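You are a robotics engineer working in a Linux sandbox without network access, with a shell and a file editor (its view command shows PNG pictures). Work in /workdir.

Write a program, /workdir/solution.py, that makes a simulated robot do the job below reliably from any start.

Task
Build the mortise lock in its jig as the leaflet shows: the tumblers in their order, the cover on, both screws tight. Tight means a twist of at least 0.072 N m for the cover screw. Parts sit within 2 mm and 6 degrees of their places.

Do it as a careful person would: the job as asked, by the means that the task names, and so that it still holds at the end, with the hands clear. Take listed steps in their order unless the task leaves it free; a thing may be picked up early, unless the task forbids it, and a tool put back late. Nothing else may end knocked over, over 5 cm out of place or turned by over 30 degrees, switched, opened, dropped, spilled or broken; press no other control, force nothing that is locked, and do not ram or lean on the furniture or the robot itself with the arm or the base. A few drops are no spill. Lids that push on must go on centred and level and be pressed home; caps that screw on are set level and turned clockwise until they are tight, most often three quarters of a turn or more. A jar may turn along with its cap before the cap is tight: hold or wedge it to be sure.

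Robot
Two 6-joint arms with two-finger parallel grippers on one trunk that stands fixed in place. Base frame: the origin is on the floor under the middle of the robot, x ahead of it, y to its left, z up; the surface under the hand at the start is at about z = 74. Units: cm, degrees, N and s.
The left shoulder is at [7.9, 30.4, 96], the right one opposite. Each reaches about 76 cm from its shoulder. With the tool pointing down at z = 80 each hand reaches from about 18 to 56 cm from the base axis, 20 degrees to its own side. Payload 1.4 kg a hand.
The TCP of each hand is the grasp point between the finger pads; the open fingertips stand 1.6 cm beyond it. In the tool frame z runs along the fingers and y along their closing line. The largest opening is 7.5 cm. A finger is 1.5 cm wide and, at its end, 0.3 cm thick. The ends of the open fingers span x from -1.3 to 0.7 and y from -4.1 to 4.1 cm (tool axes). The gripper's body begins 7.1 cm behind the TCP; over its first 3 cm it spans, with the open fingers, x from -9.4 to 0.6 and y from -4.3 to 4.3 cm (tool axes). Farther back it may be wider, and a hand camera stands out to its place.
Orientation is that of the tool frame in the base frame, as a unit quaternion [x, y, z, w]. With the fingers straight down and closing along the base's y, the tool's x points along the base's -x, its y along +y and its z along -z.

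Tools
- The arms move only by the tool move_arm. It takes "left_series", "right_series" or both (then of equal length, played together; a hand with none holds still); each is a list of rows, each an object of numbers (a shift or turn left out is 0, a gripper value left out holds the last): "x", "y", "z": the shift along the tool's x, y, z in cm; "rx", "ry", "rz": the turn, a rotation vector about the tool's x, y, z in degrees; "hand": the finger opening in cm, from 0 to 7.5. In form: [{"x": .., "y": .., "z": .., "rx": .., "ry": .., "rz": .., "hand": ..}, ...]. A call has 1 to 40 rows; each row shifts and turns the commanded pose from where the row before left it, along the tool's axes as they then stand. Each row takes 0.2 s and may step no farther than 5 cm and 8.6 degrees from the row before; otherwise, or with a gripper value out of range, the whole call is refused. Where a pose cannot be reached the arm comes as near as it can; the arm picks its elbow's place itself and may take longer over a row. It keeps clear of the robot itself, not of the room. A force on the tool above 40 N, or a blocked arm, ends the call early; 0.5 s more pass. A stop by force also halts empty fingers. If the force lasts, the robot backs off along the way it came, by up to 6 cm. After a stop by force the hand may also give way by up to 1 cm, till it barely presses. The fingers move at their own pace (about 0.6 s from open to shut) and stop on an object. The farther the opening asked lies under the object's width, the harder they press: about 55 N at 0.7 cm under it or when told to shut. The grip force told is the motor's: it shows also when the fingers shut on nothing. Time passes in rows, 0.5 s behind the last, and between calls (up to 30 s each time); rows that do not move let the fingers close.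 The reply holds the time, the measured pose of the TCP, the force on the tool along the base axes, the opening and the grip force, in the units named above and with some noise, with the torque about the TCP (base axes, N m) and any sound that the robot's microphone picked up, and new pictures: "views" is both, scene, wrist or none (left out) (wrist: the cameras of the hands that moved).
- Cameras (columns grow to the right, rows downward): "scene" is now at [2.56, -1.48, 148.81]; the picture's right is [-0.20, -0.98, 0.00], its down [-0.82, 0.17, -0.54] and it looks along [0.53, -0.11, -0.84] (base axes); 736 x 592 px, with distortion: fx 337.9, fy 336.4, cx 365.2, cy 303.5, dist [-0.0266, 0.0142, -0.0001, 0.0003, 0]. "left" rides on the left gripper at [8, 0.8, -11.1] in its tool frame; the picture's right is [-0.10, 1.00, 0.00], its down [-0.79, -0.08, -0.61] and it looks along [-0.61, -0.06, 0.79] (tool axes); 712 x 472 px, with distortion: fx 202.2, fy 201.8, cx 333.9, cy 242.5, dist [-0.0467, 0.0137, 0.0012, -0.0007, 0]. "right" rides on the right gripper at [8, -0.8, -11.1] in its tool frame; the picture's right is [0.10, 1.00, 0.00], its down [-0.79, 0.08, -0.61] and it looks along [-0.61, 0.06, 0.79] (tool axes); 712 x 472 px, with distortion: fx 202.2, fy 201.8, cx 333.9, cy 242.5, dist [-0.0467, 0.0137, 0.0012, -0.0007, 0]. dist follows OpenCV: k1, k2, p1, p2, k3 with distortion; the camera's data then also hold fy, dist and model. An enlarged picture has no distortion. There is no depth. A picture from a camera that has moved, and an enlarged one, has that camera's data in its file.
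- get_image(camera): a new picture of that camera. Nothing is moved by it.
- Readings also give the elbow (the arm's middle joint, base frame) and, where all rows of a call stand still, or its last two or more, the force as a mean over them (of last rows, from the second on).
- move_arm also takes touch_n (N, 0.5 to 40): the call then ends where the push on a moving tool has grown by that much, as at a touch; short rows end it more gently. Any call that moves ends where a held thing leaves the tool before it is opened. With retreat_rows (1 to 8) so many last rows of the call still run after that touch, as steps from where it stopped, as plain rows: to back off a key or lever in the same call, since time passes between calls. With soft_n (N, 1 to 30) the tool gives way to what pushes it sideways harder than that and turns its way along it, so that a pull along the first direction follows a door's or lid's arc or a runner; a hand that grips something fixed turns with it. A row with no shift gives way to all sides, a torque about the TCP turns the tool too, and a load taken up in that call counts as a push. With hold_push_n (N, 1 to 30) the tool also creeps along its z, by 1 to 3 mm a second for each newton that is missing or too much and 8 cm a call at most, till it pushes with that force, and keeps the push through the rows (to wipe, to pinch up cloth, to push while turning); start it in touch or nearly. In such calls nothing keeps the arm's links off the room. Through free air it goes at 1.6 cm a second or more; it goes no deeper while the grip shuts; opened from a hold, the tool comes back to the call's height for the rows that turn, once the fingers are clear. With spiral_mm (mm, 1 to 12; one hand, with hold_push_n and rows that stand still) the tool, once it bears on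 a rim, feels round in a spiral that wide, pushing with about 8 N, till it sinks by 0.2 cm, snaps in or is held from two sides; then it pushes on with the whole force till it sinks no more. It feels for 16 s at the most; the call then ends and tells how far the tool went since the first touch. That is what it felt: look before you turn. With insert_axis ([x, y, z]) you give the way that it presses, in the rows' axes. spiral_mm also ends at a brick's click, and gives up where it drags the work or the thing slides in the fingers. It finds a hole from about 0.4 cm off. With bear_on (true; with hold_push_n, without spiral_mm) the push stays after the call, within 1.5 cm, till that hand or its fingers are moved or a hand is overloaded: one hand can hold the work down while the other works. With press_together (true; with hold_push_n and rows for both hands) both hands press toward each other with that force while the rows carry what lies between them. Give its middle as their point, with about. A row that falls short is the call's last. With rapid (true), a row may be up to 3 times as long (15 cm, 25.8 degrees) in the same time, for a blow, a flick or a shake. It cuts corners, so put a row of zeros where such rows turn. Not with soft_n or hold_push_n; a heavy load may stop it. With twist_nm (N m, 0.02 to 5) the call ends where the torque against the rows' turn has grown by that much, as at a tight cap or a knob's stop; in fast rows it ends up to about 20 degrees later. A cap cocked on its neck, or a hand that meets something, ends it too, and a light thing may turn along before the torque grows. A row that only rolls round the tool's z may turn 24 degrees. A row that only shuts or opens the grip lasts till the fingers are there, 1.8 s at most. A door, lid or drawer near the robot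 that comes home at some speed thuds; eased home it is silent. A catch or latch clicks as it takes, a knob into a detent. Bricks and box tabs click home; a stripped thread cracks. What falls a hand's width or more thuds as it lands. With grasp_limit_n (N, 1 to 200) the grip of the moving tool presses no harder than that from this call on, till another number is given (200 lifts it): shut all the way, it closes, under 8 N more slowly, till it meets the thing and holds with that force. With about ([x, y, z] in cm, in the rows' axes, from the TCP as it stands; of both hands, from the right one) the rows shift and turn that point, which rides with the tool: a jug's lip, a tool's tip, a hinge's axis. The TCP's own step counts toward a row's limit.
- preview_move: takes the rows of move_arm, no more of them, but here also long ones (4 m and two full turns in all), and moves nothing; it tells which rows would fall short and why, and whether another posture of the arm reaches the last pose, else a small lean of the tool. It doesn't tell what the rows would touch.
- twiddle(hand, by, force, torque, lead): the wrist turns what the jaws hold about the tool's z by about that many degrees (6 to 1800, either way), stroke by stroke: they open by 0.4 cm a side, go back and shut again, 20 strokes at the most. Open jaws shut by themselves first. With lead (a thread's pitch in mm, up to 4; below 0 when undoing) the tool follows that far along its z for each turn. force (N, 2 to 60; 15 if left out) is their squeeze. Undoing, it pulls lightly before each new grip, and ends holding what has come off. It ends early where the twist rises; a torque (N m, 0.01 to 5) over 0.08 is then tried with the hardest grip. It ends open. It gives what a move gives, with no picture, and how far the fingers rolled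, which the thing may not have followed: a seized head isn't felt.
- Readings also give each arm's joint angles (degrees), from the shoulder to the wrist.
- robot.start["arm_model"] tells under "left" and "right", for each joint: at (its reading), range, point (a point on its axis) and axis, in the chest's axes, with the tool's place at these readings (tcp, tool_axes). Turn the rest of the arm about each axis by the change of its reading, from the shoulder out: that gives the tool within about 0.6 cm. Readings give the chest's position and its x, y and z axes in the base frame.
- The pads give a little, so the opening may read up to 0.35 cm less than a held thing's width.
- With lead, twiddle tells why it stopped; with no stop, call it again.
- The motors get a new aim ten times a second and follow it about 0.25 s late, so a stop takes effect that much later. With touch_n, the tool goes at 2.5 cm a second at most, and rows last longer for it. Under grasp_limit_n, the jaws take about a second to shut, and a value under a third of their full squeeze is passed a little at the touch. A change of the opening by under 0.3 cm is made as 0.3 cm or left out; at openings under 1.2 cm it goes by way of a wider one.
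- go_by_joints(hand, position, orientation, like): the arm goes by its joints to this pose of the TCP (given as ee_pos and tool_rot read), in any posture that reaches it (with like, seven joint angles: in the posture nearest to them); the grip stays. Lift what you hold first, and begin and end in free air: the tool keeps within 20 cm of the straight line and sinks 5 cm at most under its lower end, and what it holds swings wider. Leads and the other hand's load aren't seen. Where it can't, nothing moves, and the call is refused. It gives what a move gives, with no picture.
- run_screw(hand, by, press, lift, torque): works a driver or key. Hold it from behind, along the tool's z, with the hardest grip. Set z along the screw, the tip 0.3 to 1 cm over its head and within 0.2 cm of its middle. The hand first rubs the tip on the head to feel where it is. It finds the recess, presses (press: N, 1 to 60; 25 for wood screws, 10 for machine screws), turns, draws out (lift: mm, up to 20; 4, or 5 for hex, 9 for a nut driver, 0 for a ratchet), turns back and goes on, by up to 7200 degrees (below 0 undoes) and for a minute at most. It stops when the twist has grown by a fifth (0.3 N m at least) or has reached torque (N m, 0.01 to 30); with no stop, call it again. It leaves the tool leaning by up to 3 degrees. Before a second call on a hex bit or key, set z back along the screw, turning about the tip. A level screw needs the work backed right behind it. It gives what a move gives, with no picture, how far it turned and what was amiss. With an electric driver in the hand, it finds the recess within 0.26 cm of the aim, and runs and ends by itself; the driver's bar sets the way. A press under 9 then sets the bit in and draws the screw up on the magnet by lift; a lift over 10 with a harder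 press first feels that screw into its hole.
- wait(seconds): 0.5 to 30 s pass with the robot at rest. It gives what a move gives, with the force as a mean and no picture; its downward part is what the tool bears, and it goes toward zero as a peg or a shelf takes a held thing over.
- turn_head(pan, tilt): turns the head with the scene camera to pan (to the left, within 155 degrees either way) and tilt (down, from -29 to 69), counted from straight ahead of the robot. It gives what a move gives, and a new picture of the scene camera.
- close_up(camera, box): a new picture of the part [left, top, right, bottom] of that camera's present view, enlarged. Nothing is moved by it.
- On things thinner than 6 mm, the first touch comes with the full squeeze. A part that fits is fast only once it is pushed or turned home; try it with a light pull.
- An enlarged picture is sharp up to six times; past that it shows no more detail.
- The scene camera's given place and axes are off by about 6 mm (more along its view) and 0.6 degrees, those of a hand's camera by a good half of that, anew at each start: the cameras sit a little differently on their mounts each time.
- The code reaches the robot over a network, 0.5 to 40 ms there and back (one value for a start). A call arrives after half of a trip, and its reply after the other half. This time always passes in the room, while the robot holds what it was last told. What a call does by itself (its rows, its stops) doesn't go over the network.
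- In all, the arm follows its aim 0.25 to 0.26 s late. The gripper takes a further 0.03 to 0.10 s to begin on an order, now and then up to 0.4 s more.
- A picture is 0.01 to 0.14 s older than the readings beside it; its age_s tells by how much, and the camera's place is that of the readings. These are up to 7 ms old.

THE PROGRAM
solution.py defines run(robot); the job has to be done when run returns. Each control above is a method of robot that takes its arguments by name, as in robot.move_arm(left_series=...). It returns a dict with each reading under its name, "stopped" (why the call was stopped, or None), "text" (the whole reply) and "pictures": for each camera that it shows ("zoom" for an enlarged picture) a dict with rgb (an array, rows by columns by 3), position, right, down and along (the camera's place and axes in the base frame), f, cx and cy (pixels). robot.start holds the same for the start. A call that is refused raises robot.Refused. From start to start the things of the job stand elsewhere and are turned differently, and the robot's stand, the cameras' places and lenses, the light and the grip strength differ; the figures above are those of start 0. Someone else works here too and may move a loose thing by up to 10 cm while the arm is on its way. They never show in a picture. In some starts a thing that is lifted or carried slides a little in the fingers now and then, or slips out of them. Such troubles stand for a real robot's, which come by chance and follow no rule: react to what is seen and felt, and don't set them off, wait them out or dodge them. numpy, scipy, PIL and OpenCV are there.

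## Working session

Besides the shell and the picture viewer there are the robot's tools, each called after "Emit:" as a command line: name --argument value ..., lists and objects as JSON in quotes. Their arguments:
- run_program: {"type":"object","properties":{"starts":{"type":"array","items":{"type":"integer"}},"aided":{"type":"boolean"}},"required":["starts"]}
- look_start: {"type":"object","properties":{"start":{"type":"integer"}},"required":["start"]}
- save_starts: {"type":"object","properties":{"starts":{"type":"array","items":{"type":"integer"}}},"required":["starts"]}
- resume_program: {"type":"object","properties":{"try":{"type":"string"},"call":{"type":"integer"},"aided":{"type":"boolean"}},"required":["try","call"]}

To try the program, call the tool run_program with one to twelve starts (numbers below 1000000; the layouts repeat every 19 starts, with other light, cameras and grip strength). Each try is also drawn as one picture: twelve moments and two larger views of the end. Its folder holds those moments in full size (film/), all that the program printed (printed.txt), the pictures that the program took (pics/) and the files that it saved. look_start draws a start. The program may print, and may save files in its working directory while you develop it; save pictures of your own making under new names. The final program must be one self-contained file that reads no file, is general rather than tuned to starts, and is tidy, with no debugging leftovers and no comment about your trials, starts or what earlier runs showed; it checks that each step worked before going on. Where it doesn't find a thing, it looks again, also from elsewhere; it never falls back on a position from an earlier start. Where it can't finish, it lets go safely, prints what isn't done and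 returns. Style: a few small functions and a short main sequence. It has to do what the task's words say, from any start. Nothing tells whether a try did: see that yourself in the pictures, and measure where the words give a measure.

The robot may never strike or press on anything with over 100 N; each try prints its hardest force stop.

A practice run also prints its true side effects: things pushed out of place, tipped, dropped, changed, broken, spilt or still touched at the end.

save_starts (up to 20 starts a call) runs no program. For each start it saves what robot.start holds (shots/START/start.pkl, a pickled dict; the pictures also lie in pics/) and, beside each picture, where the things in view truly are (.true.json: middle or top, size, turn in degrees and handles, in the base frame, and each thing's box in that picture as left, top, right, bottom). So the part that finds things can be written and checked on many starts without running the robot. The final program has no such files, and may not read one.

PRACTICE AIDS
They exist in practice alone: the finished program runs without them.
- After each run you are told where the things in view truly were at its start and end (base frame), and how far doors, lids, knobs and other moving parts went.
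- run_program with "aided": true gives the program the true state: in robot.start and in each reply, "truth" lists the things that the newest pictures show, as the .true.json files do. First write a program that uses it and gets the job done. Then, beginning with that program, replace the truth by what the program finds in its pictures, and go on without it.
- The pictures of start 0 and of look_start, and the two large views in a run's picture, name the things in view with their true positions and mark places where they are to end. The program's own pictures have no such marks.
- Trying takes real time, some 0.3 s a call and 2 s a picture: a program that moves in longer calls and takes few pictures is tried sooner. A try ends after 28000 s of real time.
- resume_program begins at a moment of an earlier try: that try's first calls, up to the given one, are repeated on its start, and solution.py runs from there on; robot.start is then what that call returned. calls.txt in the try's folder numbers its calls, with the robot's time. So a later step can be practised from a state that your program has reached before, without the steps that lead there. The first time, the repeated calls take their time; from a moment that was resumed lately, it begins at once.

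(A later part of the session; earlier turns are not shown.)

```bash
cd /workdir/dev; cat v_scene.py v_kit.py
```

```text
# ---------------------------------------------------------------- finding things

BENCH = 14, 102, -80, 66  # the stretch of x and y that the head searches
FLAT = 1, 1, 0.3, 3, 3, 10  # how loosely a thing that lies on the bench is fitted
SURE, LIKELY = 1.4, 1.0  # scores of a find


def overhead(views, x0, x1, y0, y1, scale=14):
    """Views from one spot, redrawn as one picture that looks straight down on a stretch of the table."""
    eye = views[0].pose[:3, 3]
    size = int((y1 - y0) * scale), int((x1 - x0) * scale)
    rgb, f, centre = np.zeros((*size[::-1], 3), np.uint8), scale * (eye[2] - TABLE), scale * np.array([y1 - eye[1], x1 - eye[0]])
    pose = shift(*eye) @ turn(z=90) @ DOWN
    for view in views:
        H = lens_matrix(view.f, view.centre) @ (inv(view.pose) @ pose)[:3, :3] @ inv(lens_matrix(f, centre))
        layer = cv2.warpPerspective(cv2.cvtColor(view.rgb, cv2.COLOR_RGB2RGBA), H, size, flags=cv2.INTER_LINEAR | cv2.WARP_INVERSE_MAP)
        inside, layer = layer[..., 3] == 255, layer[..., :3]
        shared = inside & rgb.any(2)
        rgb[inside] = (layer[inside] * (rgb[shared].sum() + 1.0) / (layer[shared].sum() + 1.0)).clip(0, 255)
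    return View(dict(rgb=rgb, f=f, cx=centre[0], cy=centre[1]), pose)


def lens_matrix(f, centre):
    return np.array([[f, 0, centre[0]], [0, f, centre[1]], [0, 0, 1]])


def survey(robot):
    """The whole bench as the head sees it, put together from enlarged pictures."""
    lens = robot.turn_head(pan=-7, tilt=60)['pictures']['scene']
    size = np.array(lens['rgb'].shape[1::-1])
    tile = (size / 3.85).astype(int)
    columns = np.linspace(0, size[0] - tile[0], 4)
    rows = (lens['cy'] - 0.38 * lens['f'] + (tile[1] - 8) * np.arange(-1, 2)).clip(0)
    corners = [*product(columns[1:3], rows[:1]), *[(x, y) for y in rows[1:] for x in columns[[1, 2, 0, 3]]]]
    pictures = [robot.close_up(camera='scene', box=[int(v) for v in np.r_[c, c + tile]])['pictures']['zoom'] for c in corners]
    return overhead([View(p) for p in pictures], *BENCH)


def paint(view, shape, T, origin=(0, 0), size=None):
    """A patch of the view in which each piece of a placed shape bears its number from 1, its holes 255."""
    labels = np.zeros(tuple(view.size if size is None else size)[::-1], np.uint8)
    for k, clouds in sorted(enumerate(shape.clouds), key=lambda piece: (piece[1][0] @ T[2, :3]).max()):
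        for hole, cloud in enumerate(clouds):
            outline = cv2.convexHull(np.round((view.pixels(apply(T, cloud)) - origin) * 8).clip(-1e6, 1e6).astype(np.int32))
            cv2.fillConvexPoly(labels, outline, 255 if hole else k + 1, shift=3)
    return labels


def stencil(view, shape, T, shrink):
    """Where each of a placed shape's colours should show, and the ground around it, as weights over a patch."""
    pixels, rim = view.pixels(apply(T, shape.corners)), int(0.3 * view.scale(T[:3, 3])) + 1
    origin = (pixels.min(0).clip(-view.size) - rim) // shrink * shrink
    size = ((pixels.max(0).clip(0, 2 * view.size) + rim - origin) // shrink + 1).clip(1).astype(int)
    labels = paint(view, shape, T, origin, size * shrink)
    areas = {name: np.isin(labels, [k + 1 for k, c in enumerate(shape.colours) if c == name]) for name in set(shape.colours)}
    total = sum(np.sqrt(area.sum()) for area in areas.values())
    weights = {name: area / (np.sqrt(area.sum()) * total + 1e-6) for name, area in areas.items()}
    ring = (cv2.dilate(labels, np.ones((2 * rim + 1,) * 2)) > 0) & (labels == 0)
    weights['ground'] = 0.7 * ring / (ring.sum() + 1)
    return origin // shrink, {name: shrunk(w, shrink) * shrink ** 2 for name, w in weights.items()}


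def shrunk(image, shrink):
    return cv2.resize(image.astype(np.float32), None, fx=1 / shrink, fy=1 / shrink, interpolation=cv2.INTER_AREA)


def colour_match(view, masks, shape, T, reach=0.0, shrink=1):
    """The best level shift, within reach cm, of a placed shape over the (shrunk) masks of a view, and its score."""
    origin, weights = stencil(view, shape, T, shrink)
    r, total = int(reach * view.scale(T[:3, 3]) / shrink), -0.7
    for name, w in weights.items():
        patch = cv2.warpAffine(masks[name], np.c_[np.eye(2), r - origin], np.add(w.shape[::-1], 2 * r), flags=cv2.INTER_NEAREST)
        total = total + cv2.matchTemplate(patch, w, cv2.TM_CCORR)
    _, score, _, at = cv2.minMaxLoc(total)
    middle = apply(T, shape.middle)
    return score, shift(*view.on_level(view.pixels(middle) + (np.array(at) - r) * shrink, middle[2]) - middle) @ T


def turned(attitude=np.eye(4), most=180):
    return [turn(z=yaw) @ attitude for yaw in range(-most, most, 12)]


def lying(shape, attitude, x, y, level):
    """The pose of a shape that rests on a level in that attitude, with its middle at x, y."""
    points = apply(attitude, np.vstack([shape.corners, shape.middle]))
    return shift(x - points[-1, 0], y - points[-1, 1], level - points[:-1, 2].min()) @ attitude


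def scan(top, masks, shape, attitudes, level, count=6):
    """The likeliest poses of a shape in an overhead view, by its colours alone."""
    shrink = int(np.clip(shape.radius / 1.2, 2, 7))
    masks = {name: shrunk(masks[name], shrink) for name in {*shape.colours, 'ground'}}
    clues = cv2.blur(masks[shape.colours[0]], (4, 4)) > 0.6
    spots = top.on_level(np.argwhere(clues)[:, ::-1] * shrink, level + shape.middle[2])[:, :2]
    cell = (top.pose[2, 3] - TABLE) / 3
    cells, found = np.round(spots / cell), []
    for key in np.unique(cells, axis=0):
        low, high = (f(spots[(cells == key).all(1)], 0) for f in (np.min, np.max))
        reach = (high - low).max() / 2 + shape.radius * 0.7
        found += [colour_match(top, masks, shape, lying(shape, attitude, *(low + high) / 2, level), reach, shrink)
                  for attitude in attitudes]
    best = []
    for _, T in sorted(found, key=lambda f: -f[0]):
        if len(best) < count and not any(alike(shape, T, U, 1.5, 30) for U in best):
            best.append(T)
    return [max((colour_match(top, masks, shape, around(shape, T, turn(z=a)), 0.2 + shape.radius / 5, shrink) for a in range(-6, 7, 3)),
                key=lambda f: f[0]) for T in best]


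def around(shape, T, rotation):
    """A placed shape's pose after a turn about its middle."""
    middle = apply(T, shape.middle)
    return shift(*middle) @ rotation @ shift(*-middle) @ T


def alike(shape, T, U, distance, angle):
    return norm(apply(T, shape.middle) - apply(U, shape.middle)) < distance and norm(rotvec(inv(T) @ U)) < angle


def on_table(top):
    """The colour masks of an overhead view, without what lies beyond the mat."""
    mat = cv2.morphologyEx(top.colours['mat'].astype(np.uint8), cv2.MORPH_OPEN, np.ones((9, 9)))
    outline = cv2.convexHull(max(cv2.findContours(mat, cv2.RETR_EXTERNAL, cv2.CHAIN_APPROX_SIMPLE)[0], key=cv2.contourArea))
    inside = cv2.erode(cv2.fillConvexPoly(np.zeros_like(mat), outline, 1), np.ones((9, 9))) > 0
    return {name: mask & inside for name, mask in top.colours.items()}


def without(top, masks, items, rim=2, fade=True):
    """The masks with placed shapes counted as ground, and unless they are to show through, less their colours."""
    covered = np.any([paint(top, shape, T) for shape, T in items] + [masks['ground'] & False], 0)
    covered = cv2.dilate(covered.astype(np.uint8), np.ones((2 * rim + 1,) * 2)) > 0
    return {name: mask | covered if name == 'ground' else mask & ~(covered & fade) for name, mask in masks.items()}


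def detect(top, masks, shape, attitudes, level, slack):
    """Poses of a shape in an overhead view, best first, each with a score up to 2 from its colours and edges."""
    found = []
    for score, T in scan(top, masks, shape, attitudes, level):
        if score > 0.1:
            M, quality = fit([top], [(shape, T)], shift(*apply(T, shape.middle)), slack, 2 + shape.radius / 2)
            found.append((score + quality, M @ T))
    return sorted(found, key=lambda f: -f[0])


def sightings(top, masks, part, level, all_ways):
    """Like detect, for a part that stands upright or lies in any way; where it was sought in vain, it comes later."""
    found = [f for base in part.bases[:None if all_ways else 1]
             for f in detect(top, masks, part.looks, turned(standing_on(base)), level, FLAT)]
    return sorted(found, key=lambda f: 0.3 * sum(alike(part.shape, f[1], T, 1.5, 181) for T in part.decoys) - f[0])


def white_rests(top, masks):
    """The white rails, rings and blocks that parts are stored on, as placed shapes. A screw's glint is smaller or ragged."""
    white, rests = cv2.morphologyEx(masks['white'].astype(np.uint8), cv2.MORPH_OPEN, np.ones((3, 3))), []
    for outline in cv2.findContours(white, cv2.RETR_EXTERNAL, cv2.CHAIN_APPROX_SIMPLE)[0]:
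        frame = cv2.minAreaRect(outline)
        if cv2.contourArea(outline) > np.clip(0.68 * np.prod(frame[1]), 65, 150):
            rests.append((Shape(plate(top.on_level(cv2.boxPoints(frame), BOARD + 0.7)[:, :2], BOARD, BOARD + 1.1)), np.eye(4)))
    return rests


# ---------------------------------------------------------------- the parts

ALONG, ACROSS, ANY = (0, 180), (90, 270), range(0, 360, 15)  # headings of the hand on a part
SPARE = 3  # grasps of this rank only serve to move a part about on the bench


class Part:
    """A part of the lock.

    seat is its pose in the lock, and entry how far above that it first meets what guides it in. It goes in turned
    by twist, may be let go as high as drop, and is picked up with the fingers dip deeper than its grasps have them.
    """

    def __init__(self, name, shape, seat, entry, grips, bases=None, raised=0.0, same=(np.eye(4),), opening=1.0, drop=0.22,
                 twist=0, dip=-0.05):
        self.name, self.shape, self.seat, self.entry, self.grips = name, shape, seat, entry, grips
        self.bases, self.same = shape.bases if bases is None else np.array(bases, float), np.array(same)
        self.raised, self.opening, self.drop, self.twist, self.dip = raised, opening, drop, twist, dip
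        self.level, self.squeeze = TABLE + 0.25 + 1.3 * (raised > 0), 200 if shape.radius > 8 or shape is SCREW else 30
        self.push = 1.2 if shape is SCREW else 3.5  # how hard it is pressed in
        self.blur = 0.5 if shape is SPRING else 0.17 + 0.012 * shape.radius  # how far off its seat it may seem to be
        self.looks = SCREW_GLINT if shape is SCREW else shape
        self.pose = self.origin = self.goal = None
        self.done = self.tight = self.tumbled = False
        self.presses = 0  # of the driver on it
        self.flops, self.decoys = [], []  # grasps that did not work out, and poses at which it was sought in vain

    @cached_property
    def grasps(self):
        """Tool poses on the part at which the fingers keep clear of the rest of it, their widths, and their ranks."""
        G, widths, ranks = map(np.array, zip(*self.grips, *spare_grips(self.shape) * (len(self.bases) > 1)))
        free = clearance([(self.shape, np.eye(4))], carry(G, gripper_balls(widths + 0.4)), 0.3) > 0.1
        return G[free], widths[free], ranks[free]

    def akin(self, grasp):
        """Which of its grasps are much like this one."""
        return np.abs(as_six(inv(grasp) @ self.grasps[0]) / np.repeat([4, 14], 3)).max(1) < 1

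    @property
    def misgivings(self):
        """What speaks against each grasp from how its like has fared."""
        return 1.2 * sum(map(self.akin, self.flops), np.zeros(len(self.grasps[0])))

    @property
    def middle(self):
        return apply(self.pose, self.shape.middle)

    @property
    def upright(self):
        return np.argmax(self.bases @ -self.pose[2, :3]) == 0


def grips(*places, first=0):
    """Grasps at places (x, y, height of the fingertips, headings of the hand, width) on a part, ranked in this order."""
    rises = {tilt: 0.3 * np.cos(np.radians(tilt)) + 0.56 * abs(np.sin(np.radians(tilt))) for tilt in range(-60, 61, 6)}
    return [(tool_pose((x, y, tip + rises[tilt]), heading, tilt) @ inv(PINCH), width, rank)
            for rank, (x, y, tip, headings, width) in enumerate(places, first) for heading, tilt in product(headings, rises)]


def spare_grips(shape):
    """Grasps across each piece of a shape, from all round."""
    return [(shift(*(cloud.min(0) + cloud.max(0)) / 2) @ across @ turn(x=flip) @ turn(y=tilt) @ inv(PINCH), width, SPARE)
            for cloud, *_ in shape.clouds for width, across in zip(np.ptp(cloud, axis=0), (turn(z=90), np.eye(4), turn(x=90)))
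            for flip, tilt in product((0, 180), range(0, 360, 12)) if 0.35 < width < 4]


def hub_grips(width, *tips):
    return grips(*[(0, 0, tip, ANY, width) for tip in tips])


def screw_grips():
    """Grasps on a screw's head with its tip towards the hand's camera, and spare ones for a screw that lies."""
    spare = grips((1.3, 0, 0, ALONG, 0.92), (0.9, 0, 0, ACROSS, 1.8), first=SPARE)
    spare += grips((1.1, 0, 0, (25, 155, 205, 335), 1.6), (0.9, 0, 0, (55, 125, 235, 305), 1.9), first=SPARE + 4)
    return [(tool_pose((0, 0, 1.56), 0, tilt) @ shift(0.25, 0, -0.03) @ inv(PINCH), 0.92, 0) for tilt in range(42, 63, 2)] + [
        (turn(y=-80) @ shift(z=-0.03) @ G, width, rank) for G, width, rank in spare]


def tumbler_grips():
    return grips((-3, 0, -0.12, ALONG, 2.2)) + grips((-3, 0, 0.03, ALONG, 2.2), (-1.2, 0, 0.03, ALONG, 1.96), first=SPARE)


def driver_grips():
    return [(tool_pose((0, 0, -depth), 0, tilt), 4.2, 0) for depth, tilt in product((3.5, 5), range(0, 91, 3))]


def kit():
    """The parts in the leaflet's order."""
    return [
        Part('switch', SWITCH, shift(-1.2, -7.4), 0.4, grips((0, 0, 0.6, ACROSS, 2.0), (0, 0, 0.72, ALONG, 1.0)), drop=0.32),
        Part('motor', MOTOR, shift(-2.7, 2.2), 0.4, grips((0.1, 0, 0.55, ALONG, 1.8), (0, 0, 0.55, ACROSS, 2.8)), drop=0.32),
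        Part('latch', LATCH, shift(-3.1, 5.8), 1.83, grips(*[(x, 0, 0.12, ALONG, 0.69) for x in (1.1, 1.6, 2.1)],
                                                           (-1.2, 0, 0.3, ALONG, 2.4), (4.6, 0, 0.75, ACROSS, 0.39))),
        Part('spring', SPRING, shift(3.17, 5.8), 1.5, grips((0, 0, 0.42, ALONG, 1.2)), [(0, 0, -1), (1, 0, 0)],
             same=(np.eye(4), turn(z=180)), opening=0.4, drop=0.5, dip=0.3),
        Part('follower', FOLLOWER, shift(1, 1.6, -0.35), 0.6, hub_grips(2.27, 1.0, 1.2), drop=0.25, twist=6),
        Part('cam', CAM, shift(-2.4, -1), 1.6, hub_grips(1.6, 0.7, 0.85)),
        Part('rocker', ROCKER, shift(3.4, -1.2), 1.6, hub_grips(1.49, 0.7, 0.85)),
        Part('deadbolt', DEADBOLT, shift(-3.04, -4.6), 2.25,
             grips((-0.6, 0, 0.8, ALONG, 3.4), (-0.35, 0, 0.8, ALONG, 3.4), (-1.7, 0, 0.55, ACROSS, 3.4))),
        *[Part(name + ' tumbler', tumbler(neck, colour), shift(2.2, -4.6, z), 2.25 - z, tumbler_grips(),
               [(0, 0, -1)], raised=0.8, drop=min(0.65, 1.38 - z))
          for name, colour, neck, z in (('brass', 'gold', 0.35, 0.3), ('black', 'black', 0, 0.6), ('steel', 'steel', -0.35, 0.9))],
        Part('cover', COVER, shift(z=1.6), 0.65, grips((1, 1.6, 0.4, ANY, 2.68)), [(0, 0, -1)], raised=0.8),
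        *[Part(name + ' screw', SCREW, shift(x, y, 1.05), 0.75, screw_grips(), [(0.985, 0, -0.174)], same=turned(), drop=0.45,
               dip=0.25)
          for name, (x, y) in zip(('left', 'right'), SCREW_HOLES)]]
```

```bash
cd /workdir/dev; cat v_cell.py v_job.py
```

```text
# ---------------------------------------------------------------- the bench and getting about on it

class Cell:
    """The two arms and what is known of the bench. Places count from where the head saw the lock."""

    def __init__(self, robot):
        self.robot, self.arms, self.parts = robot, (Arm(robot, 'left'), Arm(robot, 'right')), kit()
        self.lock = self.leaflet = self.rack = self.top = None
        self.stand = np.eye(4)
        self.driver = Part('driver', DRIVER, shift(z=15.6), 6.65, driver_grips(), [(0, 0, -1)], opening=3.3)
        self.cover, self.screws, self.rests = self.parts[-3], self.parts[-2:], []
        self.arms[0].other, self.arms[1].other = self.arms[::-1]

    def things(self, but=None):
        """The placed shapes of all that stands on the bench."""
        placed = [(LOCK, self.lock), (LEAFLET, self.leaflet), (RACK, self.rack),
                  *[(p.shape, p.pose) for p in [*self.parts, self.driver] if p is not but]]
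        return [(shape, T) for shape, T in placed if T is not None]

    def seats(self, part):
        return self.lock @ part.seat @ part.same

    def over_lock(self, point):
        return (np.abs(apply(inv(self.lock), point)[:2]) < (6, 10)).all()

    def behind_stand(self, point, cameras):
        """For each of some camera poses, whether the robot's own stand hides the surroundings of a point from it."""
        return STAND.hides(apply(inv(self.stand), cameras[:, :3, 3]), apply(inv(self.stand), point - [1, 0, 0]))

    def obstacles(self, but=None, ground=TABLE):
        rests = self.rests if but is None or but.shape is SCREW else []  # the other parts lie on theirs
        return [(STAND, self.stand), (TABLETOP, shift(z=min(ground, BOARD + 0.3))), *rests, *self.things(but)]

    def blockers(self, but=None):
        """All that may hide a part from a camera."""
        return [(shape, T) for shape, T in self.things(but) + self.arms[0].body() + self.arms[1].body()
                if but is None or T is not but.pose]


def room(cell, arm, q, others):
    """How clear of the bench's things, and with a wider berth of the other arm's shapes, the arm is at each q."""
    balls, berth = arm.balls(q), max(arm.berth, arm.other.berth)
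    return np.minimum(clearance(cell.obstacles(), balls, 4.0), clearance(others, balls, berth + 4) - berth)


def exits(arm, q):
    """Ways out of a posture towards the tucked one, each with its cost and two stops."""
    inward, T = np.array([0, 1, 1, 1, 1, 0]), arm.tool(q)
    backed = arm.joints_for(np.array([shift(z=6) @ T, T @ shift(z=-9)]), q, 4.5)
    return [(cost + share, p, p + share * inward * (TUCKED - p))
            for cost, p, shares in [(0, q, (0, 0.2, 0.5, 1)), *[(0.8, p, (0.3, 1)) for p in backed if np.isfinite(p).all()]]
            for share in shares]


def route(cell, arm, goal, others):
    """Stops that lead the arm to the goal, drawn in no more than the things in the way call for; or None.

    A load stays over the bench if there is a way for that.
    """
    second_best = None
    for (_, *out), (_, *back) in sorted(product(exits(arm, arm.q), exits(arm, goal)), key=lambda ways: ways[0][0] + ways[1][0]):
        stops = np.array([arm.q, *out, *back[::-1], goal])
        path = np.vstack([np.linspace(p, q, int(np.abs(q - p).max() / 3) + 2) for p, q in zip(stops, stops[1:])])
        tips = arm.tool(path)[:, :3, 3]
        overhang = arm.load and tips[:, 0].min() < min(tips[0, 0], tips[-1, 0], cell.lock[0, 3] - 19) - 1
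        if overhang and second_best is not None:
            continue
        balls = arm.balls(path)
        gaps, apart = clearance(cell.obstacles(), balls, 3.0), clearance(others, balls, max(arm.berth, arm.other.berth) + 1.5)
        needed = np.min([gaps[k] - 0.3 + 0.1 * np.linalg.norm(tips - tips[k], axis=1) for k in (0, -1)], 0)
        if (gaps >= np.minimum(needed, 2.5)).all() and apart.min() > min(apart[0], apart[-1]) - 1:
            if not overhang:
                return stops[1:]
            second_best = stops[1:]
    return second_best


def travel(cell, arm, goal, hand=None):
    """Take the arm to these joint angles; the other arm makes way if it has to."""
    other = arm.other
    if not np.isfinite(goal).all():
        raise Setback('the %s arm cannot reach there' % arm.side)
    stops = route(cell, arm, goal, other.body()) if room(cell, arm, goal, other.body()) > 0 else None
    if stops is None:
        away = route(cell, other, other.parked, arm.body())
        if away is not None:
            other.glide(*away)
        stops = route(cell, arm, goal, other.body())
    if stops is None:
        raise Setback('the %s arm finds no free way' % arm.side)
    arm.glide(*stops, hand=hand)
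    if np.abs(arm.q - goal).max() > 3:
        arm.glide(goal)


def park(cell):
    for arm in cell.arms:
        if np.abs(arm.q - arm.parked).max() > 5:
            travel(cell, arm, arm.parked)


def viewpoints(cell, arm, point, distances, margin, others):
    """Joint angles at which the arm is clear of everything and its camera has the point in view beyond the fingers."""
    spots = np.array([apply(arm.eye, d * np.array([u, v, 1]) / norm([u, v, 1]))
                      for u, v, d in product((-0.6, 0, 0.6), (-0.7, -0.35), distances)])
    T = np.array([tool_pose(point, yaw, tilt) for yaw, tilt in product(range(-150, 151, 20), range(-15, 61, 15))])
    q = arm.joints_for((T[:, None] @ np.array([shift(*-spot) for spot in spots])).reshape(-1, 4, 4))
    q = np.vstack([arm.q, q[np.isfinite(q).all(1)]])
    seen = apply(inv(arm.tool() @ arm.eye), point)
    good = np.r_[abs(seen[0]) < 0.8 * seen[2] and -0.85 < seen[1] / seen[2] < -0.25, np.ones(len(q) - 1, bool)]
    return q[good & (room(cell, arm, q, others) > margin) & ~cell.behind_stand(point, arm.tool(q) @ arm.eye)]


def find_fixtures(cell, masks):
    """Note where the survey shows the lock, which is screwed down, and the leaflet and the driver's rack, which are not."""
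    for name, shape in ('lock', LOCK), ('leaflet', LEAFLET_FOOT), ('rack', RACK_BLOCK):
        if name != 'lock' or cell.lock is None:
            found = detect(cell.top, masks, shape, turned(most=60), TABLE, (1, 1, 0.01, 0.05, 0.05, 10))
            if found and found[0][0] > 0.8:
                setattr(cell, name, found[0][1])
        if getattr(cell, name) is None:
            raise Setback('the %s is not to be seen' % name)
    if not any(shape is DRIVER for arm in cell.arms for shape, _ in arm.load):
        cell.driver.pose = cell.rack @ cell.driver.seat


def take_stock(cell):
    """Survey the bench with the head, and note where the fixtures and the loose parts are: the plain ones first."""
    park(cell)
    top = cell.top = survey(cell.robot)
    masks = on_table(top)
    find_fixtures(cell, masks)
    loose = sorted((p for p in cell.parts if not p.done), key=lambda p: -p.shape.radius)
    for part in loose:
        part.pose = None
    known = [*cell.things(), (OUT_OF_REACH, shift(z=TABLE))]
    for screws, (least, rim) in product((False, True), ((SURE, 8), (SURE, 3), (SURE - 0.15, 8), (LIKELY, 3))):
        free = without(top, masks, known, rim)
        if screws:
            cell.rests = white_rests(top, without(top, masks, known, 8))
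            free = without(top, free, cell.rests, 4)
        for part in [p for p in loose if p.pose is None and (p.shape is SCREW) == screws]:
            found = sightings(top, free, part, part.level, part.tumbled or least == LIKELY)
            if found and found[0][0] > least:
                say('  stock',part.name,'%.2f'%found[0][0]) if least<SURE else 0 # DEBUG
                part.pose = found[0][1]
                free, masks = (without(top, m, [(part.shape, part.pose)]) for m in (free, masks))


def view_of_lock(cell, arm, point, radius, reach=0.0):
    """A picture near the lock whose camera pose is set right by the lock in it, and how well the lock was found."""
    view, lock = arm.look(point, radius), [(LOCK, cell.lock), *[(COVER, cell.cover.pose)] * cell.cover.done]
    blockers = [(shape, T) for shape, T in cell.blockers() if shape not in dict(lock)]
    scope = dict(rolls=range(-6, 7, 2), zooms=np.arange(0.88, 1.13, 0.04)) if reach else {}
    M, quality = locate([view], lock, shift(*point), np.repeat([0.2 + reach / 2, 0.3 + reach], 3), blockers, reach + 0.6,
                        spread=4 + 2 * reach, **scope)
    view.pose = inv(M) @ view.pose
    return view, quality


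def find_fingers(arm):
    """Correct the camera's place on the hand by how it sees the open fingers."""
    T = arm.tool()
    view = arm.look(T[:3, 3], 4.5)
    fits = [locate([view], arm.hand()[:2], T, np.full(6, 0.5), (), 1.0, spread=6, zooms=(zoom,)) for zoom in np.arange(0.91, 1.1, 0.03)]
    M, quality = max(fits, key=lambda f: f[1])
    if quality < 0.25:
        raise Setback('the %s camera does not see its fingers' % arm.side)
    arm.eye = inv(M @ T) @ view.pose


def calibrate(cell, arm):
    """Learn the arm's errors from looks at the lock in postures as unlike as can be."""
    middle, other = cell.lock[:3, 3], arm.other
    q = viewpoints(cell, arm, middle, (23, 28), 3.9, other.body(other.parked))
    q = q[(arm.tool(q) @ arm.eye)[:, 2, 3] > middle[2] + 17]
    apart = -np.abs(q - np.median(q, 0)).sum(1)
    for k in range(9):
        goal = q[np.argmax(apart)]
        apart = np.minimum(apart if k else np.inf, np.linalg.norm((q - goal) * [3, 2, 2, 2, 1.5, 0.7], axis=1))
        travel(cell, arm, goal, hand=6)
        if k == 0:
            find_fingers(arm)
        view, quality = view_of_lock(cell, arm, middle, 12, 2 if arm.fixes else 6)
        if quality > 0.6:
            arm.learn(view.pose @ inv(arm.eye))
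        if len(arm.fixes) == 7:
            break
    if len(arm.fixes) < 4:
        raise Setback('the %s camera does not find the lock' % arm.side)
    cell.stand = shift(*np.mean([(inv(undo) - a.chain.pose(q))[:3, 3] for a in cell.arms for q, undo in a.fixes], 0))


# ---------------------------------------------------------------- the job

def holder(cell, part):
    """The arm that has a part in its fingers, if any. One that has slipped out over the lock is looked for there."""
    for arm in cell.arms:
        if arm.load:
            arm.grip(0, part.squeeze)
            if arm.width > 0.2:
                return arm
            print('The %s has slipped out.' % part.name)
            point, arm.load, part.tumbled = load_view(arm)[0], [], len(part.bases) > 1
            arm.lift(HOVER, hand=4)
            if cell.over_lock(point):
                spot(cell, arm, part, np.r_[point[:2], cell.lock[2, 3] + 1], 5)


def deliver(cell, arm, part, goal):
    """Take the held part to a seat or a place on the bench; with no goal, anywhere that is free."""
    if goal is None:
        set_aside(cell, arm, part)
    elif cell.over_lock(goal[:3, 3]):
        put_in(cell, arm, part, goal)
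    else:
        put_down(cell, arm, part, goal)


def shift_part(cell, part, choose):
    """Carry a part once, as choose plans it. One that a setback has left in the fingers gets a second chance at its goal."""
    arm = holder(cell, part)
    if arm:
        goal, part.goal = part.goal, None
        return deliver(cell, arm, part, goal)
    if part.pose is None:
        search_for(cell, part)
    plan = not part.done and approach(cell, part, choose)
    if plan:
        arm, G, width, goal = plan
        grasp(cell, arm, part, G, width, goal)
        deliver(cell, arm, part, part.goal)


def uncover(cell):
    """Lay the cover elsewhere if it lies on other parts, or may be hiding a tumbler."""
    cover, others = cell.cover, [p for p in cell.parts if p is not cell.cover and p.shape is not SCREW]
    if cover.pose is None or any(clearance([(COVER, cover.pose)], carry(p.pose, p.shape.points)) < 1.5 if p.pose is not None
                                 else p.raised for p in others):
        shift_part(cell, cover, choose_relay)
        take_stock(cell)


def fit_part(cell, part):
    """Take a part to its seat, by way of better places on the bench where no one grasp serves."""
    for _ in range(6):
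        shift_part(cell, part, choose_move)
        if part.done:
            return
    raise Setback('the %s cannot be taken in a way that suits its seat' % part.name)


def drive_screws(cell):
    """Take the driver, tighten both screws with it, and put it back."""
    arm = holder(cell, cell.driver) or take_driver(cell)
    loose = [screw for screw in cell.screws if not screw.tight and screw.presses <= PRESSES]
    if loose and cell.driver.origin is not None:
        draw_out(cell, arm)
    for screw in loose:
        tighten(cell, arm, screw)
    put_driver_back(cell, arm)
    if any(not screw.tight and screw.presses <= PRESSES for screw in loose):
        raise Setback('the driver has turned in the fingers')


def persist(cell, step, *subject):
    """Go through a step, and take it up again after each setback, a few times over."""
    for left in range(11, -1, -1):
        try:
            step(cell, *subject)
            break
        except (Setback, cell.robot.Refused) as setback:
            say(trace()) # DEBUG
            print('Setback:', setback)
            if not left:
                raise Setback(setback)
    for arm in cell.arms:
        arm.berth = BERTH


def stand_down(cell):
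    """Put down whatever a hand still holds, and move the hands clear."""
    for arm in cell.arms:
        if arm.load and arm.width > 0.2:
            part = next(p for p in [*cell.parts, cell.driver] if p.shape is arm.load[0][0] and p.pose is None)
            put_driver_back(cell, arm) if part is cell.driver else set_aside(cell, arm, part)
        arm.load = []
    park(cell)


def run(robot):
    cell = Cell(robot)
    try:
        persist(cell, take_stock)
        for arm in cell.arms:
            persist(cell, calibrate, arm)
        mark('uncover') # DEBUG
        persist(cell, uncover)
        for part in cell.parts:
            mark(part.name) # DEBUG
            if part is cell.screws[0]:
                persist(cell, take_stock)
            persist(cell, fit_part, part)
        mark('driver') # DEBUG
        persist(cell, drive_screws)
    except Setback as setback:
        print('Giving up:', setback)
    except Exception: say(trace()) # DEBUG
    mark('end') # DEBUG
    try:
        persist(cell, stand_down)
    except Setback as setback:
        print('The hands are not clear:', setback)
    undone = ['fit the ' + p.name for p in cell.parts if not p.done] + ['tighten the ' + s.name for s in cell.screws if not s.tight]
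    print('Not done: ' + ', '.join(undone) if undone else 'The lock is built.')
```

```bash
cd /workdir/dev; cat v_hand.py
```

```text
# ---------------------------------------------------------------- picking up

HOVER = 3.5  # how high above a grasp the hand arrives and leaves
RISKY = 10  # what it takes off the ease of a grasp if the camera is blind there, or another part may be brushed
LEANS = [np.eye(4)] + [turn(z=a) @ turn(x=lean) @ turn(z=-a) for lean in (10, 20) for a in range(0, 360, 45)]
LEANS += [turn(z=-10), turn(z=10)]


def ease(cell, arm, part, poses, G, widths):
    """How roomy and easy grasps on a part at these poses are for the arm; -inf where they won't do."""
    ground = carry(poses, part.shape.points)[..., 2].min(initial=np.inf) - part.raised
    layout = (poses @ G).shape[:-2]
    tools, widths = (poses @ G).reshape(-1, 4, 4), np.broadcast_to(widths, layout).ravel()
    q, merit, i = np.full((len(tools), 6), np.nan), np.full(len(tools), -np.inf), tools[:, 2, 2] < (0.1 if part.shape is DRIVER else -0.25)
    if i.any():
        q[i] = arm.joints_for(tools[i])
    i = np.flatnonzero(np.isfinite(q).all(1))
    if len(i):
        high = arm.joints_for(shift(z=max(HOVER, part.entry + 1.2)) @ tools[i], q[i])
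        balls, obstacles = arm.balls(q[i], widths[i], False), cell.obstacles(part, ground)
        thin = balls[0, :, 3] < 0.5
        fingers, rest = clearance(obstacles, balls[:, thin], 0.35), clearance(obstacles, balls[:, ~thin], 2.5)
        strain = sum((1 - np.minimum(p - arm.chain.low, arm.chain.high - p) / 12).clip(0).sum(1) for p in (q[i], high))
        strain += (75 - q[i, 2]).clip(0) / 12  # a stretched arm lands less surely
        loose = [(p.shape, p.pose) for p in cell.parts if p is not part and p.pose is not None and not p.done]
        strain += RISKY * (clearance(loose, balls, 1.3) < 1.2)
        merit[i] = np.where((fingers > -0.06) & (rest > 0) & np.isfinite(strain), 5 * fingers + 0.8 * rest - strain - 2 * tools[i, 2, 2], -np.inf)
    return merit.reshape(layout)


def ease_of_taking(cell, arm, part):
    """ease for each grasp of a part where it lies: more if the hand already hovers over it, less if its like has failed."""
    G, widths, ranks = part.grasps
    leaning = 0.6 * part.akin(inv(part.pose) @ shift(z=-HOVER) @ arm.tool()) - part.misgivings
    blind = cell.behind_stand(part.middle, shift(z=HOVER) @ part.pose @ G @ arm.eye)
    return ease(cell, arm, part, part.pose, G, widths + part.opening) - 0.5 * ranks + leaning - RISKY * blind


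def ease_of_seating(cell, arm, part):
    """ease for each grasp of a part at the seat that suits it best."""
    G, widths, ranks = part.grasps
    merit, i = np.full(len(G), -np.inf), ranks < SPARE
    merit[i] = ease(cell, arm, part, cell.seats(part)[:, None], G[i], widths[i] + 0.4).max(0)
    return merit - part.misgivings


def choose_grasp(cell, part, goals, least=-np.inf, spare=False):
    """The best arm, grasp, width and goal for taking a part from where it lies to a goal of at least that ease; or None."""
    G, widths, ranks = part.grasps
    best, plan, eases = -np.inf, None, np.array([ease_of_taking(cell, arm, part) for arm in cell.arms])
    allowed = (spare | (ranks < SPARE)) & ((goals[0] @ G)[:, 2, 2] < -0.4) & ((eases > eases.max() - RISKY + 2) | (least == -np.inf))
    for arm, here in zip(cell.arms, np.where(allowed, eases, -np.inf)):
        i = np.argsort(-here)[:min(np.isfinite(here).sum(), 4000 // len(goals))]
        there = ease(cell, arm, part, goals[:, None], G[i], widths[i] + 0.4) - part.misgivings[i] if len(i) else here[:1]
        merit = np.where(there > least, there + here[i], -np.inf) if len(i) else there
        if merit.max() > best:
            goal, k = np.unravel_index(merit.argmax(), merit.shape)
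            best, plan = merit.max(), (arm, G[i[k]], widths[i[k]], goals[goal])
    return plan


def free_places(cell, part, down):
    """Poses in which a part would lie on the bare mat with that direction down, in no order."""
    low, high = part.shape.corners.min(0), part.shape.corners.max(0)
    footprint = np.array([(*p, 0) for p in product(*np.linspace(low, high, 7).T[:2], (low[2], high[2]))])
    bare = cv2.distanceTransform(cv2.medianBlur(cell.top.colours['mat'].astype(np.uint8), 3), cv2.DIST_L2, 3)
    attitudes = np.array([lying(part.shape, turn(z=yaw) @ standing_on(down / norm(down)), 0, 0, TABLE) for yaw in range(0, 360, 20)])
    poses = np.vstack([shift(x, y) @ attitudes for x, y in product(range(24, 60, 3), range(-66, 56, 3))])
    poses = np.random.default_rng(len(part.flops)).permutation(poses)[:4000]
    spots = carry(poses, footprint)
    pixels = cell.top.pixels(spots[..., :3]).clip(0, cell.top.size - 1).astype(int)
    even = bare[pixels[..., 1], pixels[..., 0]].min(1) > 2.2 * cell.top.scale(cell.lock[:3, 3])
    return poses[even][clearance(cell.things(but=part), spots[even], 4.0) > 3]


def choose_stopover(cell, part, places, worths):
    """Like choose_grasp, with a place from which the part can best be taken on; worths rates each arm's grasps for that."""
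    G, widths, _ = part.grasps
    places = places[:400]
    onward = np.full(len(places), -np.inf)
    for arm, worth in zip(cell.arms, worths):
        if np.isfinite(worth).any() and len(places):
            i = np.random.default_rng(0).choice(np.flatnonzero(np.isfinite(worth)), (len(places), 10))
            onward = np.maximum(onward, (worth[i] + ease(cell, arm, part, places[:, None], G[i], widths[i] + part.opening)).max(1))
    order = np.argsort(-onward)[:np.isfinite(onward).sum()]
    return next(filter(None, (choose_grasp(cell, part, places[order[k:k + 15]], spare=True) for k in range(0, len(order), 15))), None)


def choose_relay(cell, part, least=-np.inf):
    """A move to a place on the bench from which the part can be taken to a seat with at least that ease."""
    eases = np.array([ease_of_seating(cell, arm, part) for arm in cell.arms])
    worths = np.where(eases > least + 0.2, 2 * eases - part.grasps[2], -np.inf)
    return choose_stopover(cell, part, free_places(cell, part, part.bases[0]), worths)


def choose_righting(cell, part):
    """A move that lets a part that has tumbled tip onto a better base, or else brings it to where that can be done."""
    G, now = part.grasps[0], -part.pose[2, :3]
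    better = [base for base in part.bases if base[2] < now[2] - 0.5 and base @ now > -0.5]
    for lean, base in product((0.25, 0.5), better):
        places = free_places(cell, part, base + lean * now)[:60]
        plan = len(places) and choose_grasp(cell, part, places, spare=True)
        if plan:
            return plan
    fitting = np.any([G[:, :3, 2] @ (base + now) > 0.96 * norm(base + now) for base in better + [now] * (not better)], 0)
    return choose_stopover(cell, part, free_places(cell, part, now), [np.where(fitting, 0, -np.inf)] * 2)


def choose_move(cell, part):
    """The next move that brings a part towards a seat. A detour over the bench is worth it for an easier hold there."""
    if not part.upright:
        return choose_righting(cell, part)
    best = max(ease_of_seating(cell, arm, part).max() for arm in cell.arms)
    for least in best - 1.7, best - 3.2, -np.inf:
        plan = choose_grasp(cell, part, cell.seats(part), least) or choose_relay(cell, part, least)
        if plan:
            return plan


def refine(views, shape, T, frame, slack, blockers, reach=0.3, turns=(np.eye(4),)):
    """A shape's pose near T, or near a turn of it, that fits the views best; and how well it does."""
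    M, quality = locate(views, [(shape, T)], frame, slack, blockers, reach, turns, 6)
    return M @ T, quality


def best_guess(views, shape, guesses, slack, blockers, turns, least):
    """Of the poses refined from several guesses, the one that accounts for the most edges; None if it fits less well than least."""
    def merit(T, quality):
        return (quality - 0.45) * sum(len(visible_edges(view, [(shape, T)], blockers)[0]) for view in views)
    fits = [refine(views, shape, T, shift(*apply(T, shape.middle)), slack, blockers, turns=turns) for T in guesses]
    T, quality = max(fits, default=(None, 0), key=lambda f: merit(*f))
    return T if quality > least else None


def guess_by_colour(cell, view, part, point, radius, level):
    """The few likeliest poses of a part within radius of a point in a hand camera's view."""
    (x, y, _), r = point, radius + 2
    top = overhead([view], x - r, x + r, y - r, y + r, np.clip(150 / radius, 14, 35))
    masks = {name: mask & top.rgb.any(2) for name, mask in top.colours.items()}
    others = [*cell.arms[0].hand()[:2], *cell.arms[1].hand()[:2], *cell.things(but=part), *cell.rests * (part.shape is SCREW)]
    masks = without(top, masks, [(LOCK, cell.lock)], fade=not cell.over_lock(point))
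    masks = without(top, masks, [(shape, T) for shape, T in others if shape is not LOCK and norm(T[:2, 3] - point[:2]) < r + 60])
    found = sightings(top, masks, part, level, part.tumbled)
    if not part.tumbled and not (found and found[0][0] > SURE):
        found = sightings(top, masks, part, level, True)
    say('  guesses',['%.2f'%f[0] for f in found[:5]]) # DEBUG
    return [T for score, T in found[:4] if score > max(found[0][0] - 0.2, LIKELY)]


def grounded(cell, view, shape, T):
    """A lying shape's pose, moved along the line of sight till it rests on the mat or on a board."""
    middle = apply(T, shape.middle)
    x, y = cell.top.pixels(middle).astype(int).clip(20)
    level = TABLE if cell.top.colours['mat'][y - 20:y + 20, x - 20:x + 20].sum() > 600 else BOARD
    return shift(*view.on_level(view.pixels(middle), middle[2] + level - apply(T, shape.corners)[:, 2].min()) - middle) @ T


def spot_on_bench(cell, arm, part, point, reach):
    """A part's pose within reach of a point on the bench, or None. The longer it is sought, the less well it need fit."""
    view = arm.look(point, part.shape.radius + reach)
    guesses = guess_by_colour(cell, view, part, point, part.shape.radius + reach, part.level)
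    if guesses and part.pose is not None and alike(part.shape, part.pose, guesses[0], 2, 181) and not alike(part.shape, part.pose, guesses[0], 2, 15):
        guesses.append(shift(*apply(guesses[0], part.shape.middle) - part.middle) @ part.pose)
    if part.shape in (SCREW, SPRING):  # the lean and the height of a round thing cannot be told from one side
        guesses = [grounded(cell, view, part.shape, T) for T in guesses[:1]]
        return best_guess([view], part.looks, guesses, (1, 1, 0.02, 0.5, 0.5, 10), arm.hand(), LEANS[:1], 0.5)
    return best_guess([view], part.shape, guesses, (1, 1, 0.3, 6, 6, 10), arm.hand(), LEANS, max(0.72 - 0.1 * len(part.decoys), 0.5))


def spot_in_lock(cell, arm, part, point, reach):
    """A part's pose within reach of a point in the lock, as both cameras see it, or None."""
    radius, level = part.shape.radius + reach, cell.lock[2, 3] + (1.8 if cell.cover.done else 0.5)
    post_observer(cell, arm, arm.q, point + box(-1, 1, -1, 1, 0, 1))
    views, blockers, slack = watch(cell, watchers(arm, part.shape), point, radius), cell.blockers(but=part), (1, 1, 1, 8, 8, 10)
    fallen = lying(part.shape, standing_on(part.bases[0]), *point[:2], level)
    guesses = [cell.seats(part)[0], refine(views, part.looks, fallen, shift(*point), slack, blockers, reach, turned()[::2])[0],
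               *[part.pose] * (part.pose is not None), *guess_by_colour(cell, views[0], part, point, radius, level)]
    T = best_guess(views, part.shape, guesses, slack, blockers, LEANS, 0.5)
    if T is not None and cell.over_lock(apply(T, part.shape.middle)) and -0.4 < apply(T, part.shape.middle)[2] - level < 2.8:
        return T


def spot(cell, arm, part, point, reach):
    """Look for a part within reach of a point. Notes its pose, and tells whether it is there."""
    T = (spot_in_lock if cell.over_lock(point) else spot_on_bench)(cell, arm, part, point, reach)
    if T is not None:
        part.pose = T
        part.tumbled |= not part.upright
        note_if_seated(cell, part)
    return T is not None


def look_down_on(cell, point):
    """Bring the nearer hand's camera over a point; returns its arm, or None if there is no room."""
    arm = cell.arms[int(point[1] < 0)]
    q = viewpoints(cell, arm, point, (20, 26), 2.0, arm.other.body(arm.other.parked))
    if len(q):
        sights = (arm.tool(q) @ arm.eye)[:, :3, 3] - point
        travel(cell, arm, q[np.argmin(np.linalg.norm(sights[:, :2], axis=1))], hand=7.5)
        return arm


def search_for(cell, part):
    """Look for a part with the head, then all over the bench with the hands."""
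    take_stock(cell)
    for point in np.array([*[cell.lock[:3, 3]] * (part.origin is not None), *product((21, 40, 58), range(-55, 46, 20), [BOARD])]):
        arm = part.pose is None and look_down_on(cell, point)
        if arm:
            spot(cell, arm, part, point, 11)
    if part.pose is None:
        raise Setback('the %s is not to be seen' % part.name)


def approach(cell, part, choose):
    """Bring a hand over a loose part, looking until the plan that choose makes for it is settled. Returns that plan."""
    plan, planned_for, seen, trouble = None, None, False, 'cannot be made out'
    for looks in range(5):
        if looks < 2 or not plan or not alike(part.shape, planned_for, part.pose, 1, 10):
            plan, planned_for = choose(cell, part), part.pose
        if plan:
            arm, G, width, _ = plan
            hover = shift(z=HOVER) @ part.pose @ G
            if seen and alike(PALM, hover, arm.tool(), 4, 20):
                return plan
            travel(cell, arm, arm.joints_for(hover), hand=min(width + 4, 7.5))
        else:
            arm = not seen and look_down_on(cell, part.middle)
        seen = arm and any(spot(cell, arm, part, part.middle, reach) for reach in (2.5, 11))
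        if part.done:
            return None
        if not seen:
            trouble = 'is not where it was' if arm else 'cannot be reached'
            break
    part.decoys, part.pose = part.decoys + [part.pose], None
    raise Setback('the %s %s' % (part.name, trouble))


def feel_for_screw(arm, part, G):
    """Touch the ground beside a screw, and put the screw on that level along the line on which it was seen."""
    head = apply(part.pose, [0, 0, 1.56])
    sight = head - (arm.tool() @ arm.eye)[:3, 3]
    arm.move(shift(z=1.0) @ part.pose @ G)
    arm.press(sink=1.9)
    ground = min(apply(T, shape.corners)[:, 2].min() for shape, T in arm.hand()[:2]) - 0.05
    say('  ground',ground,head[2]) # DEBUG
    part.pose = shift(*sight * (ground + 0.42 - head[2]) / sight[2]) @ part.pose
    arm.move(shift(z=1.6) @ part.pose @ G)


def grasp(cell, arm, part, G, width, goal):
    """Close on a part from above and lift it. A screw that is caught askew is only good for laying down elsewhere."""
    depth = 0.05 if cell.over_lock(part.middle) else max(-part.dip - 0.12 * min(len(part.decoys), 2), -0.35)
    if part.shape is SCREW and not cell.over_lock(part.middle):
        feel_for_screw(arm, part, G)
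    arm.move(shift(z=1.6) @ part.pose @ G, hand=width + part.opening)
    arm.settle(shift(z=1.4) @ part.pose @ G, 0.1, 0.3)
    for _ in range(3):
        arm.move(shift(z=depth) @ part.pose @ G)
        if depth - 0.14 < (arm.tool() - part.pose @ G)[2, 3] < 0.19:
            break
    say('  at grasp',((arm.tool()-part.pose@G)@PINCH)[:3,3]) # DEBUG
    arm.grip(0, part.squeeze)
    square = arm.width > max(width - 0.4, 0.15)
    if arm.width > width + 0.2 or not (square or part.shape is SCREW and arm.width > 0.2):
        part.flops, part.decoys = part.flops + [G], part.decoys + [part.pose]
        arm.grip(max(width, arm.width) + part.opening)
        arm.lift(HOVER)
        raise Setback('the fingers did not close on the %s' % part.name)
    arm.load, part.origin, part.goal = [(part.shape, inv(G))], part.pose, goal if square else None
    part.pose, part.level = None, TABLE + 0.25
    arm.lift(HOVER)
    if square:
        check_load(cell, arm, part, [arm.look(*load_view(arm))], turns=(0, -10, 10))


def load_view(arm):
    """The middle of what an arm holds, and the radius that takes it in."""
    (shape, held), = arm.load
    return apply(arm.tool() @ held, shape.middle), shape.radius + 0.6


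def check_load(cell, arm, part, views, turns=(0,), slack=(0.15, 0.05, 0.15, 2, 5, 3)):
    """Note how the part now sits in the fingers, between which it may have swung round, and return its pose."""
    def fit_from(angles, slack):
        leans = [turn(*tool[:3, 1] * angle) for angle in angles]
        return refine(views, part.shape, tool @ arm.load[0][1], tool @ PINCH, slack, blockers, 0.4, leans)
    tool, blockers = arm.tool(), [(shape, T) for shape, T in cell.blockers() if shape is not part.shape or T is part.pose]
    T, quality = fit_from(turns, slack)
    if quality < 0.56 and part.shape is not DRIVER:
        swung = fit_from(range(-60, 61, 10), np.multiply(slack, (1, 1, 1, 1, 6, 1)))
        T, quality = swung if swung[1] > max(quality + 0.12, 0.6) else (T, quality)
    if quality < 0.3 + 0.1 * len(views) or arm.width < 0.2:
        raise Setback('the %s is not in the fingers' % part.name)
    arm.load = [(part.shape, inv(tool) @ T)]
    return T


# ---------------------------------------------------------------- putting in

def tool_for(arm, pose, height=0.0):
    """The tool pose that has the arm's load this high over a pose."""
    return shift(z=height) @ pose @ inv(arm.load[0][1])


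def post_observer(cell, arm, q, marks, eye=None):
    """Bring the other camera to where it sees these points past the arm at q, from another side than eye or the arm's own."""
    other, point, body = arm.other, marks.mean(0), arm.body(q)
    options = viewpoints(cell, other, point, (17, 21, 26, 32, 39), 1.0, body + arm.body())
    eyes = (other.tool(options) @ other.eye)[:, :3, 3]
    sights, own = eyes - point, ((arm.tool(q) @ arm.eye)[:3, 3] if eye is None else eye) - point
    seen = np.mean([~np.any([shape.hides(apply(inv(T), eyes), apply(inv(T), mark)) for shape, T in body[:7] + cell.things()], 0)
                    for mark in marks], 0)
    distance = np.linalg.norm(sights, axis=1)
    worth = seen * np.linalg.norm(np.cross(sights, own), axis=1) * (0.3 + (sights[:, 2] / distance).clip(0, 0.65)) / distance ** 1.7
    for goal in options[np.argsort(-worth * np.where((options == other.q).all(1), 1.25, 1))]:
        if (goal == other.q).all():
            return
        stops = route(cell, other, goal, arm.body())
        if stops is not None:
            return other.glide(*stops, hand=7.5)
    raise Setback('the %s camera finds no place to watch from' % other.side)


def watch(cell, arms, point, radius):
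    """What these arms' cameras see of a place in the lock."""
    views = []
    for arm in arms:
        view, quality = view_of_lock(cell, arm, point, max(radius, 3.8))
        if quality < 0.5:
            view, quality = view_of_lock(cell, arm, point, max(radius, 6), 2.5)
        if quality < 0.45:
            raise Setback('the %s camera has lost the lock' % arm.side)
        arm.nudge(view.pose @ inv(arm.eye))
        views.append(view)
    return views


def watchers(arm, shape):
    """The arms whose cameras see both the lock and a thing at this arm's hand; the cover hides the lock from its own."""
    return [arm.other] if shape is COVER else [arm, arm.other]


def sight_load(cell, arm, part):
    return check_load(cell, arm, part, watch(cell, watchers(arm, part.shape), *load_view(arm)))


def seated(part, T, seat, height, angle, share=1.0):
    """Whether a part at T is over its seat, within this height of it, this angle and this share of its blur."""
    miss = apply(T, part.shape.middle) - apply(seat, part.shape.middle)
    return norm(miss[:2]) < share * part.blur and -0.45 < miss[2] < height and norm(rotvec(T @ inv(seat))) < angle


def note_if_seated(cell, part):
    """Count a part that lies loose as done if its pose is that of its seat. A screw may still lean in its hole."""
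    seat = min(cell.seats(part), key=lambda T: norm(rotvec(inv(T) @ part.pose)))
    if part.shape is SCREW:
        tip, head = apply(inv(seat) @ part.pose, [(0, 0, 0), RECESS])
        done = norm(tip[:2]) < 0.3 and norm(head[:2]) < 0.5 and -0.5 < tip[2] < 0.5
    else:
        done = seated(part, part.pose, seat, 0.22, 12 if part.shape is SPRING else 5.5)
    say('  noted',done,as_six(inv(seat)@part.pose)) # DEBUG
    if done:
        part.pose, part.done = seat, True


def try_entry(cell, arm, part, seat, aim):
    """One go at lining the held part up, off its seat by aim, and pressing it in; where it hangs, it is pushed on sideways.

    Returns None once it is down, or else how far off centre it first came to rest.
    """
    if clearance(cell.obstacles(part), arm.balls(arm.reach(tool_for(arm, seat, part.drop)), loaded=False)) < -0.12:
        part.goal = None
        raise Setback('the %s sits badly in the fingers' % part.name)
    target = shift(*aim) @ seat
    arm.settle(tool_for(arm, target, part.entry), 0.15, 0.2, above=0.35)
    sight_load(cell, arm, part)
    arm.settle(tool_for(arm, target, part.entry), 0.07, 0.17, above=0.35, tries=8)
    sink, height, aside, misses = (arm.tool() - tool_for(arm, seat, part.entry - 0.05))[2, 3], part.entry, np.zeros(2), []
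    for _ in range(5):
        arm.press((tool_for(arm, target, max(height - 0.6, 0)), (*aside, -1)), (tool_for(arm, seat), (*aside, -part.push)), sink=sink)
        T = sight_load(cell, arm, part)
        down, miss = seated(part, T, seat, part.drop, 10), (T - seat)[:3, 3]
        misses.append(miss[:2])
        if down and seated(part, T, seat, part.drop, 10, 0.6) or norm(miss[:2]) > 0.2 * part.push:
            break
        way = -0.23 * part.push * miss[:2] / max(norm(miss[:2]), 0.07)
        sink, height, aside = 0, miss[2], way + aside * (aside @ way > 0)
    if not down:
        arm.move(tool_for(arm, seat, part.entry + 1.0))
        return misses[0]


def lower_in(cell, arm, part, seat):
    """Bring the held part down into its seat, aiming a little against each miss."""
    aim = np.zeros(2)
    for _ in range(5):
        miss = try_entry(cell, arm, part, seat @ turn(z=part.twist), aim)
        if miss is None:
            return part.twist and arm.press((tool_for(arm, seat), (0, 0, -1)))
        aim = np.clip(aim - 0.08 * miss / max(norm(miss), 0.12), -0.2, 0.2)
    part.goal = None
    raise Setback('the %s does not go in' % part.name)


def let_go(arm, part, opening):
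    arm.follow([arm.q])
    arm.grip(arm.width + opening)
    part.pose, part.goal, arm.load = arm.tool() @ arm.load[0][1], None, []
    arm.lift(HOVER)


def put_down(cell, arm, part, place):
    travel(cell, arm, arm.joints_for(tool_for(arm, place, HOVER), spare=3))
    arm.move(tool_for(arm, place, 0.5))
    arm.press((tool_for(arm, place), (0, 0, -1)), sink=0.7)
    let_go(arm, part, part.opening)
    part.level = apply(place, part.shape.corners)[:, 2].min()


def set_aside(cell, arm, part):
    """Lay the held part on a near free place, on its base or just as it hangs; a plate goes back to where it came from."""
    held = arm.load[0][1]
    part.flops.append(inv(held))
    choices = [free_places(cell, part, down) for down in (part.bases[0], -(arm.tool() @ held)[2, :3])]
    for places in [part.origin[None]] * (part.raised > 0 and not cell.over_lock(part.origin[:3, 3])) + choices:
        merit = ease(cell, arm, part, places, inv(held), arm.width + 0.4) - np.linalg.norm((places - arm.tool())[:, :3, 3], axis=1) / 20
        if np.isfinite(merit).any():
            return put_down(cell, arm, part, places[np.argmax(merit)])
    put_down(cell, arm, part, part.origin)


def put_in(cell, arm, part, seat):
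    """Line the held part up over its seat under both cameras, lower it in, let go and check that it sits."""
    high, low = (arm.joints_for(tool_for(arm, seat, part.entry + h), spare=3) for h in (2.5, 0.3))
    travel(cell, arm, high)
    marks = part.shape.corners[np.linspace(0, len(part.shape.corners) - 1, 12).astype(int)]
    post_observer(cell, arm, low, np.vstack([apply(shift(z=h) @ seat, marks) for h in (0.1, part.entry + 0.3)]))
    sight_load(cell, arm, part)
    lower_in(cell, arm, part, seat)
    let_go(arm, part, 0.6)
    views = watch(cell, watchers(arm, part.shape), part.middle, part.shape.radius + 0.6)
    slack = (0.03, 0.2, 0.2, 0.5, 2, 3) if part.shape is SPRING else (0.2, 0.2, 0.2, 3, 3, 5)
    T, quality = refine(views, part.shape, seat, seat @ shift(*part.shape.middle), slack, cell.blockers(but=part))
    if quality > 0.6:
        part.pose = T
        note_if_seated(cell, part)
    if not part.done and not spot(cell, arm, part, part.middle, 2.5):
        part.pose = None
    if not part.done:
        raise Setback('the %s does not sit right' % part.name)
```

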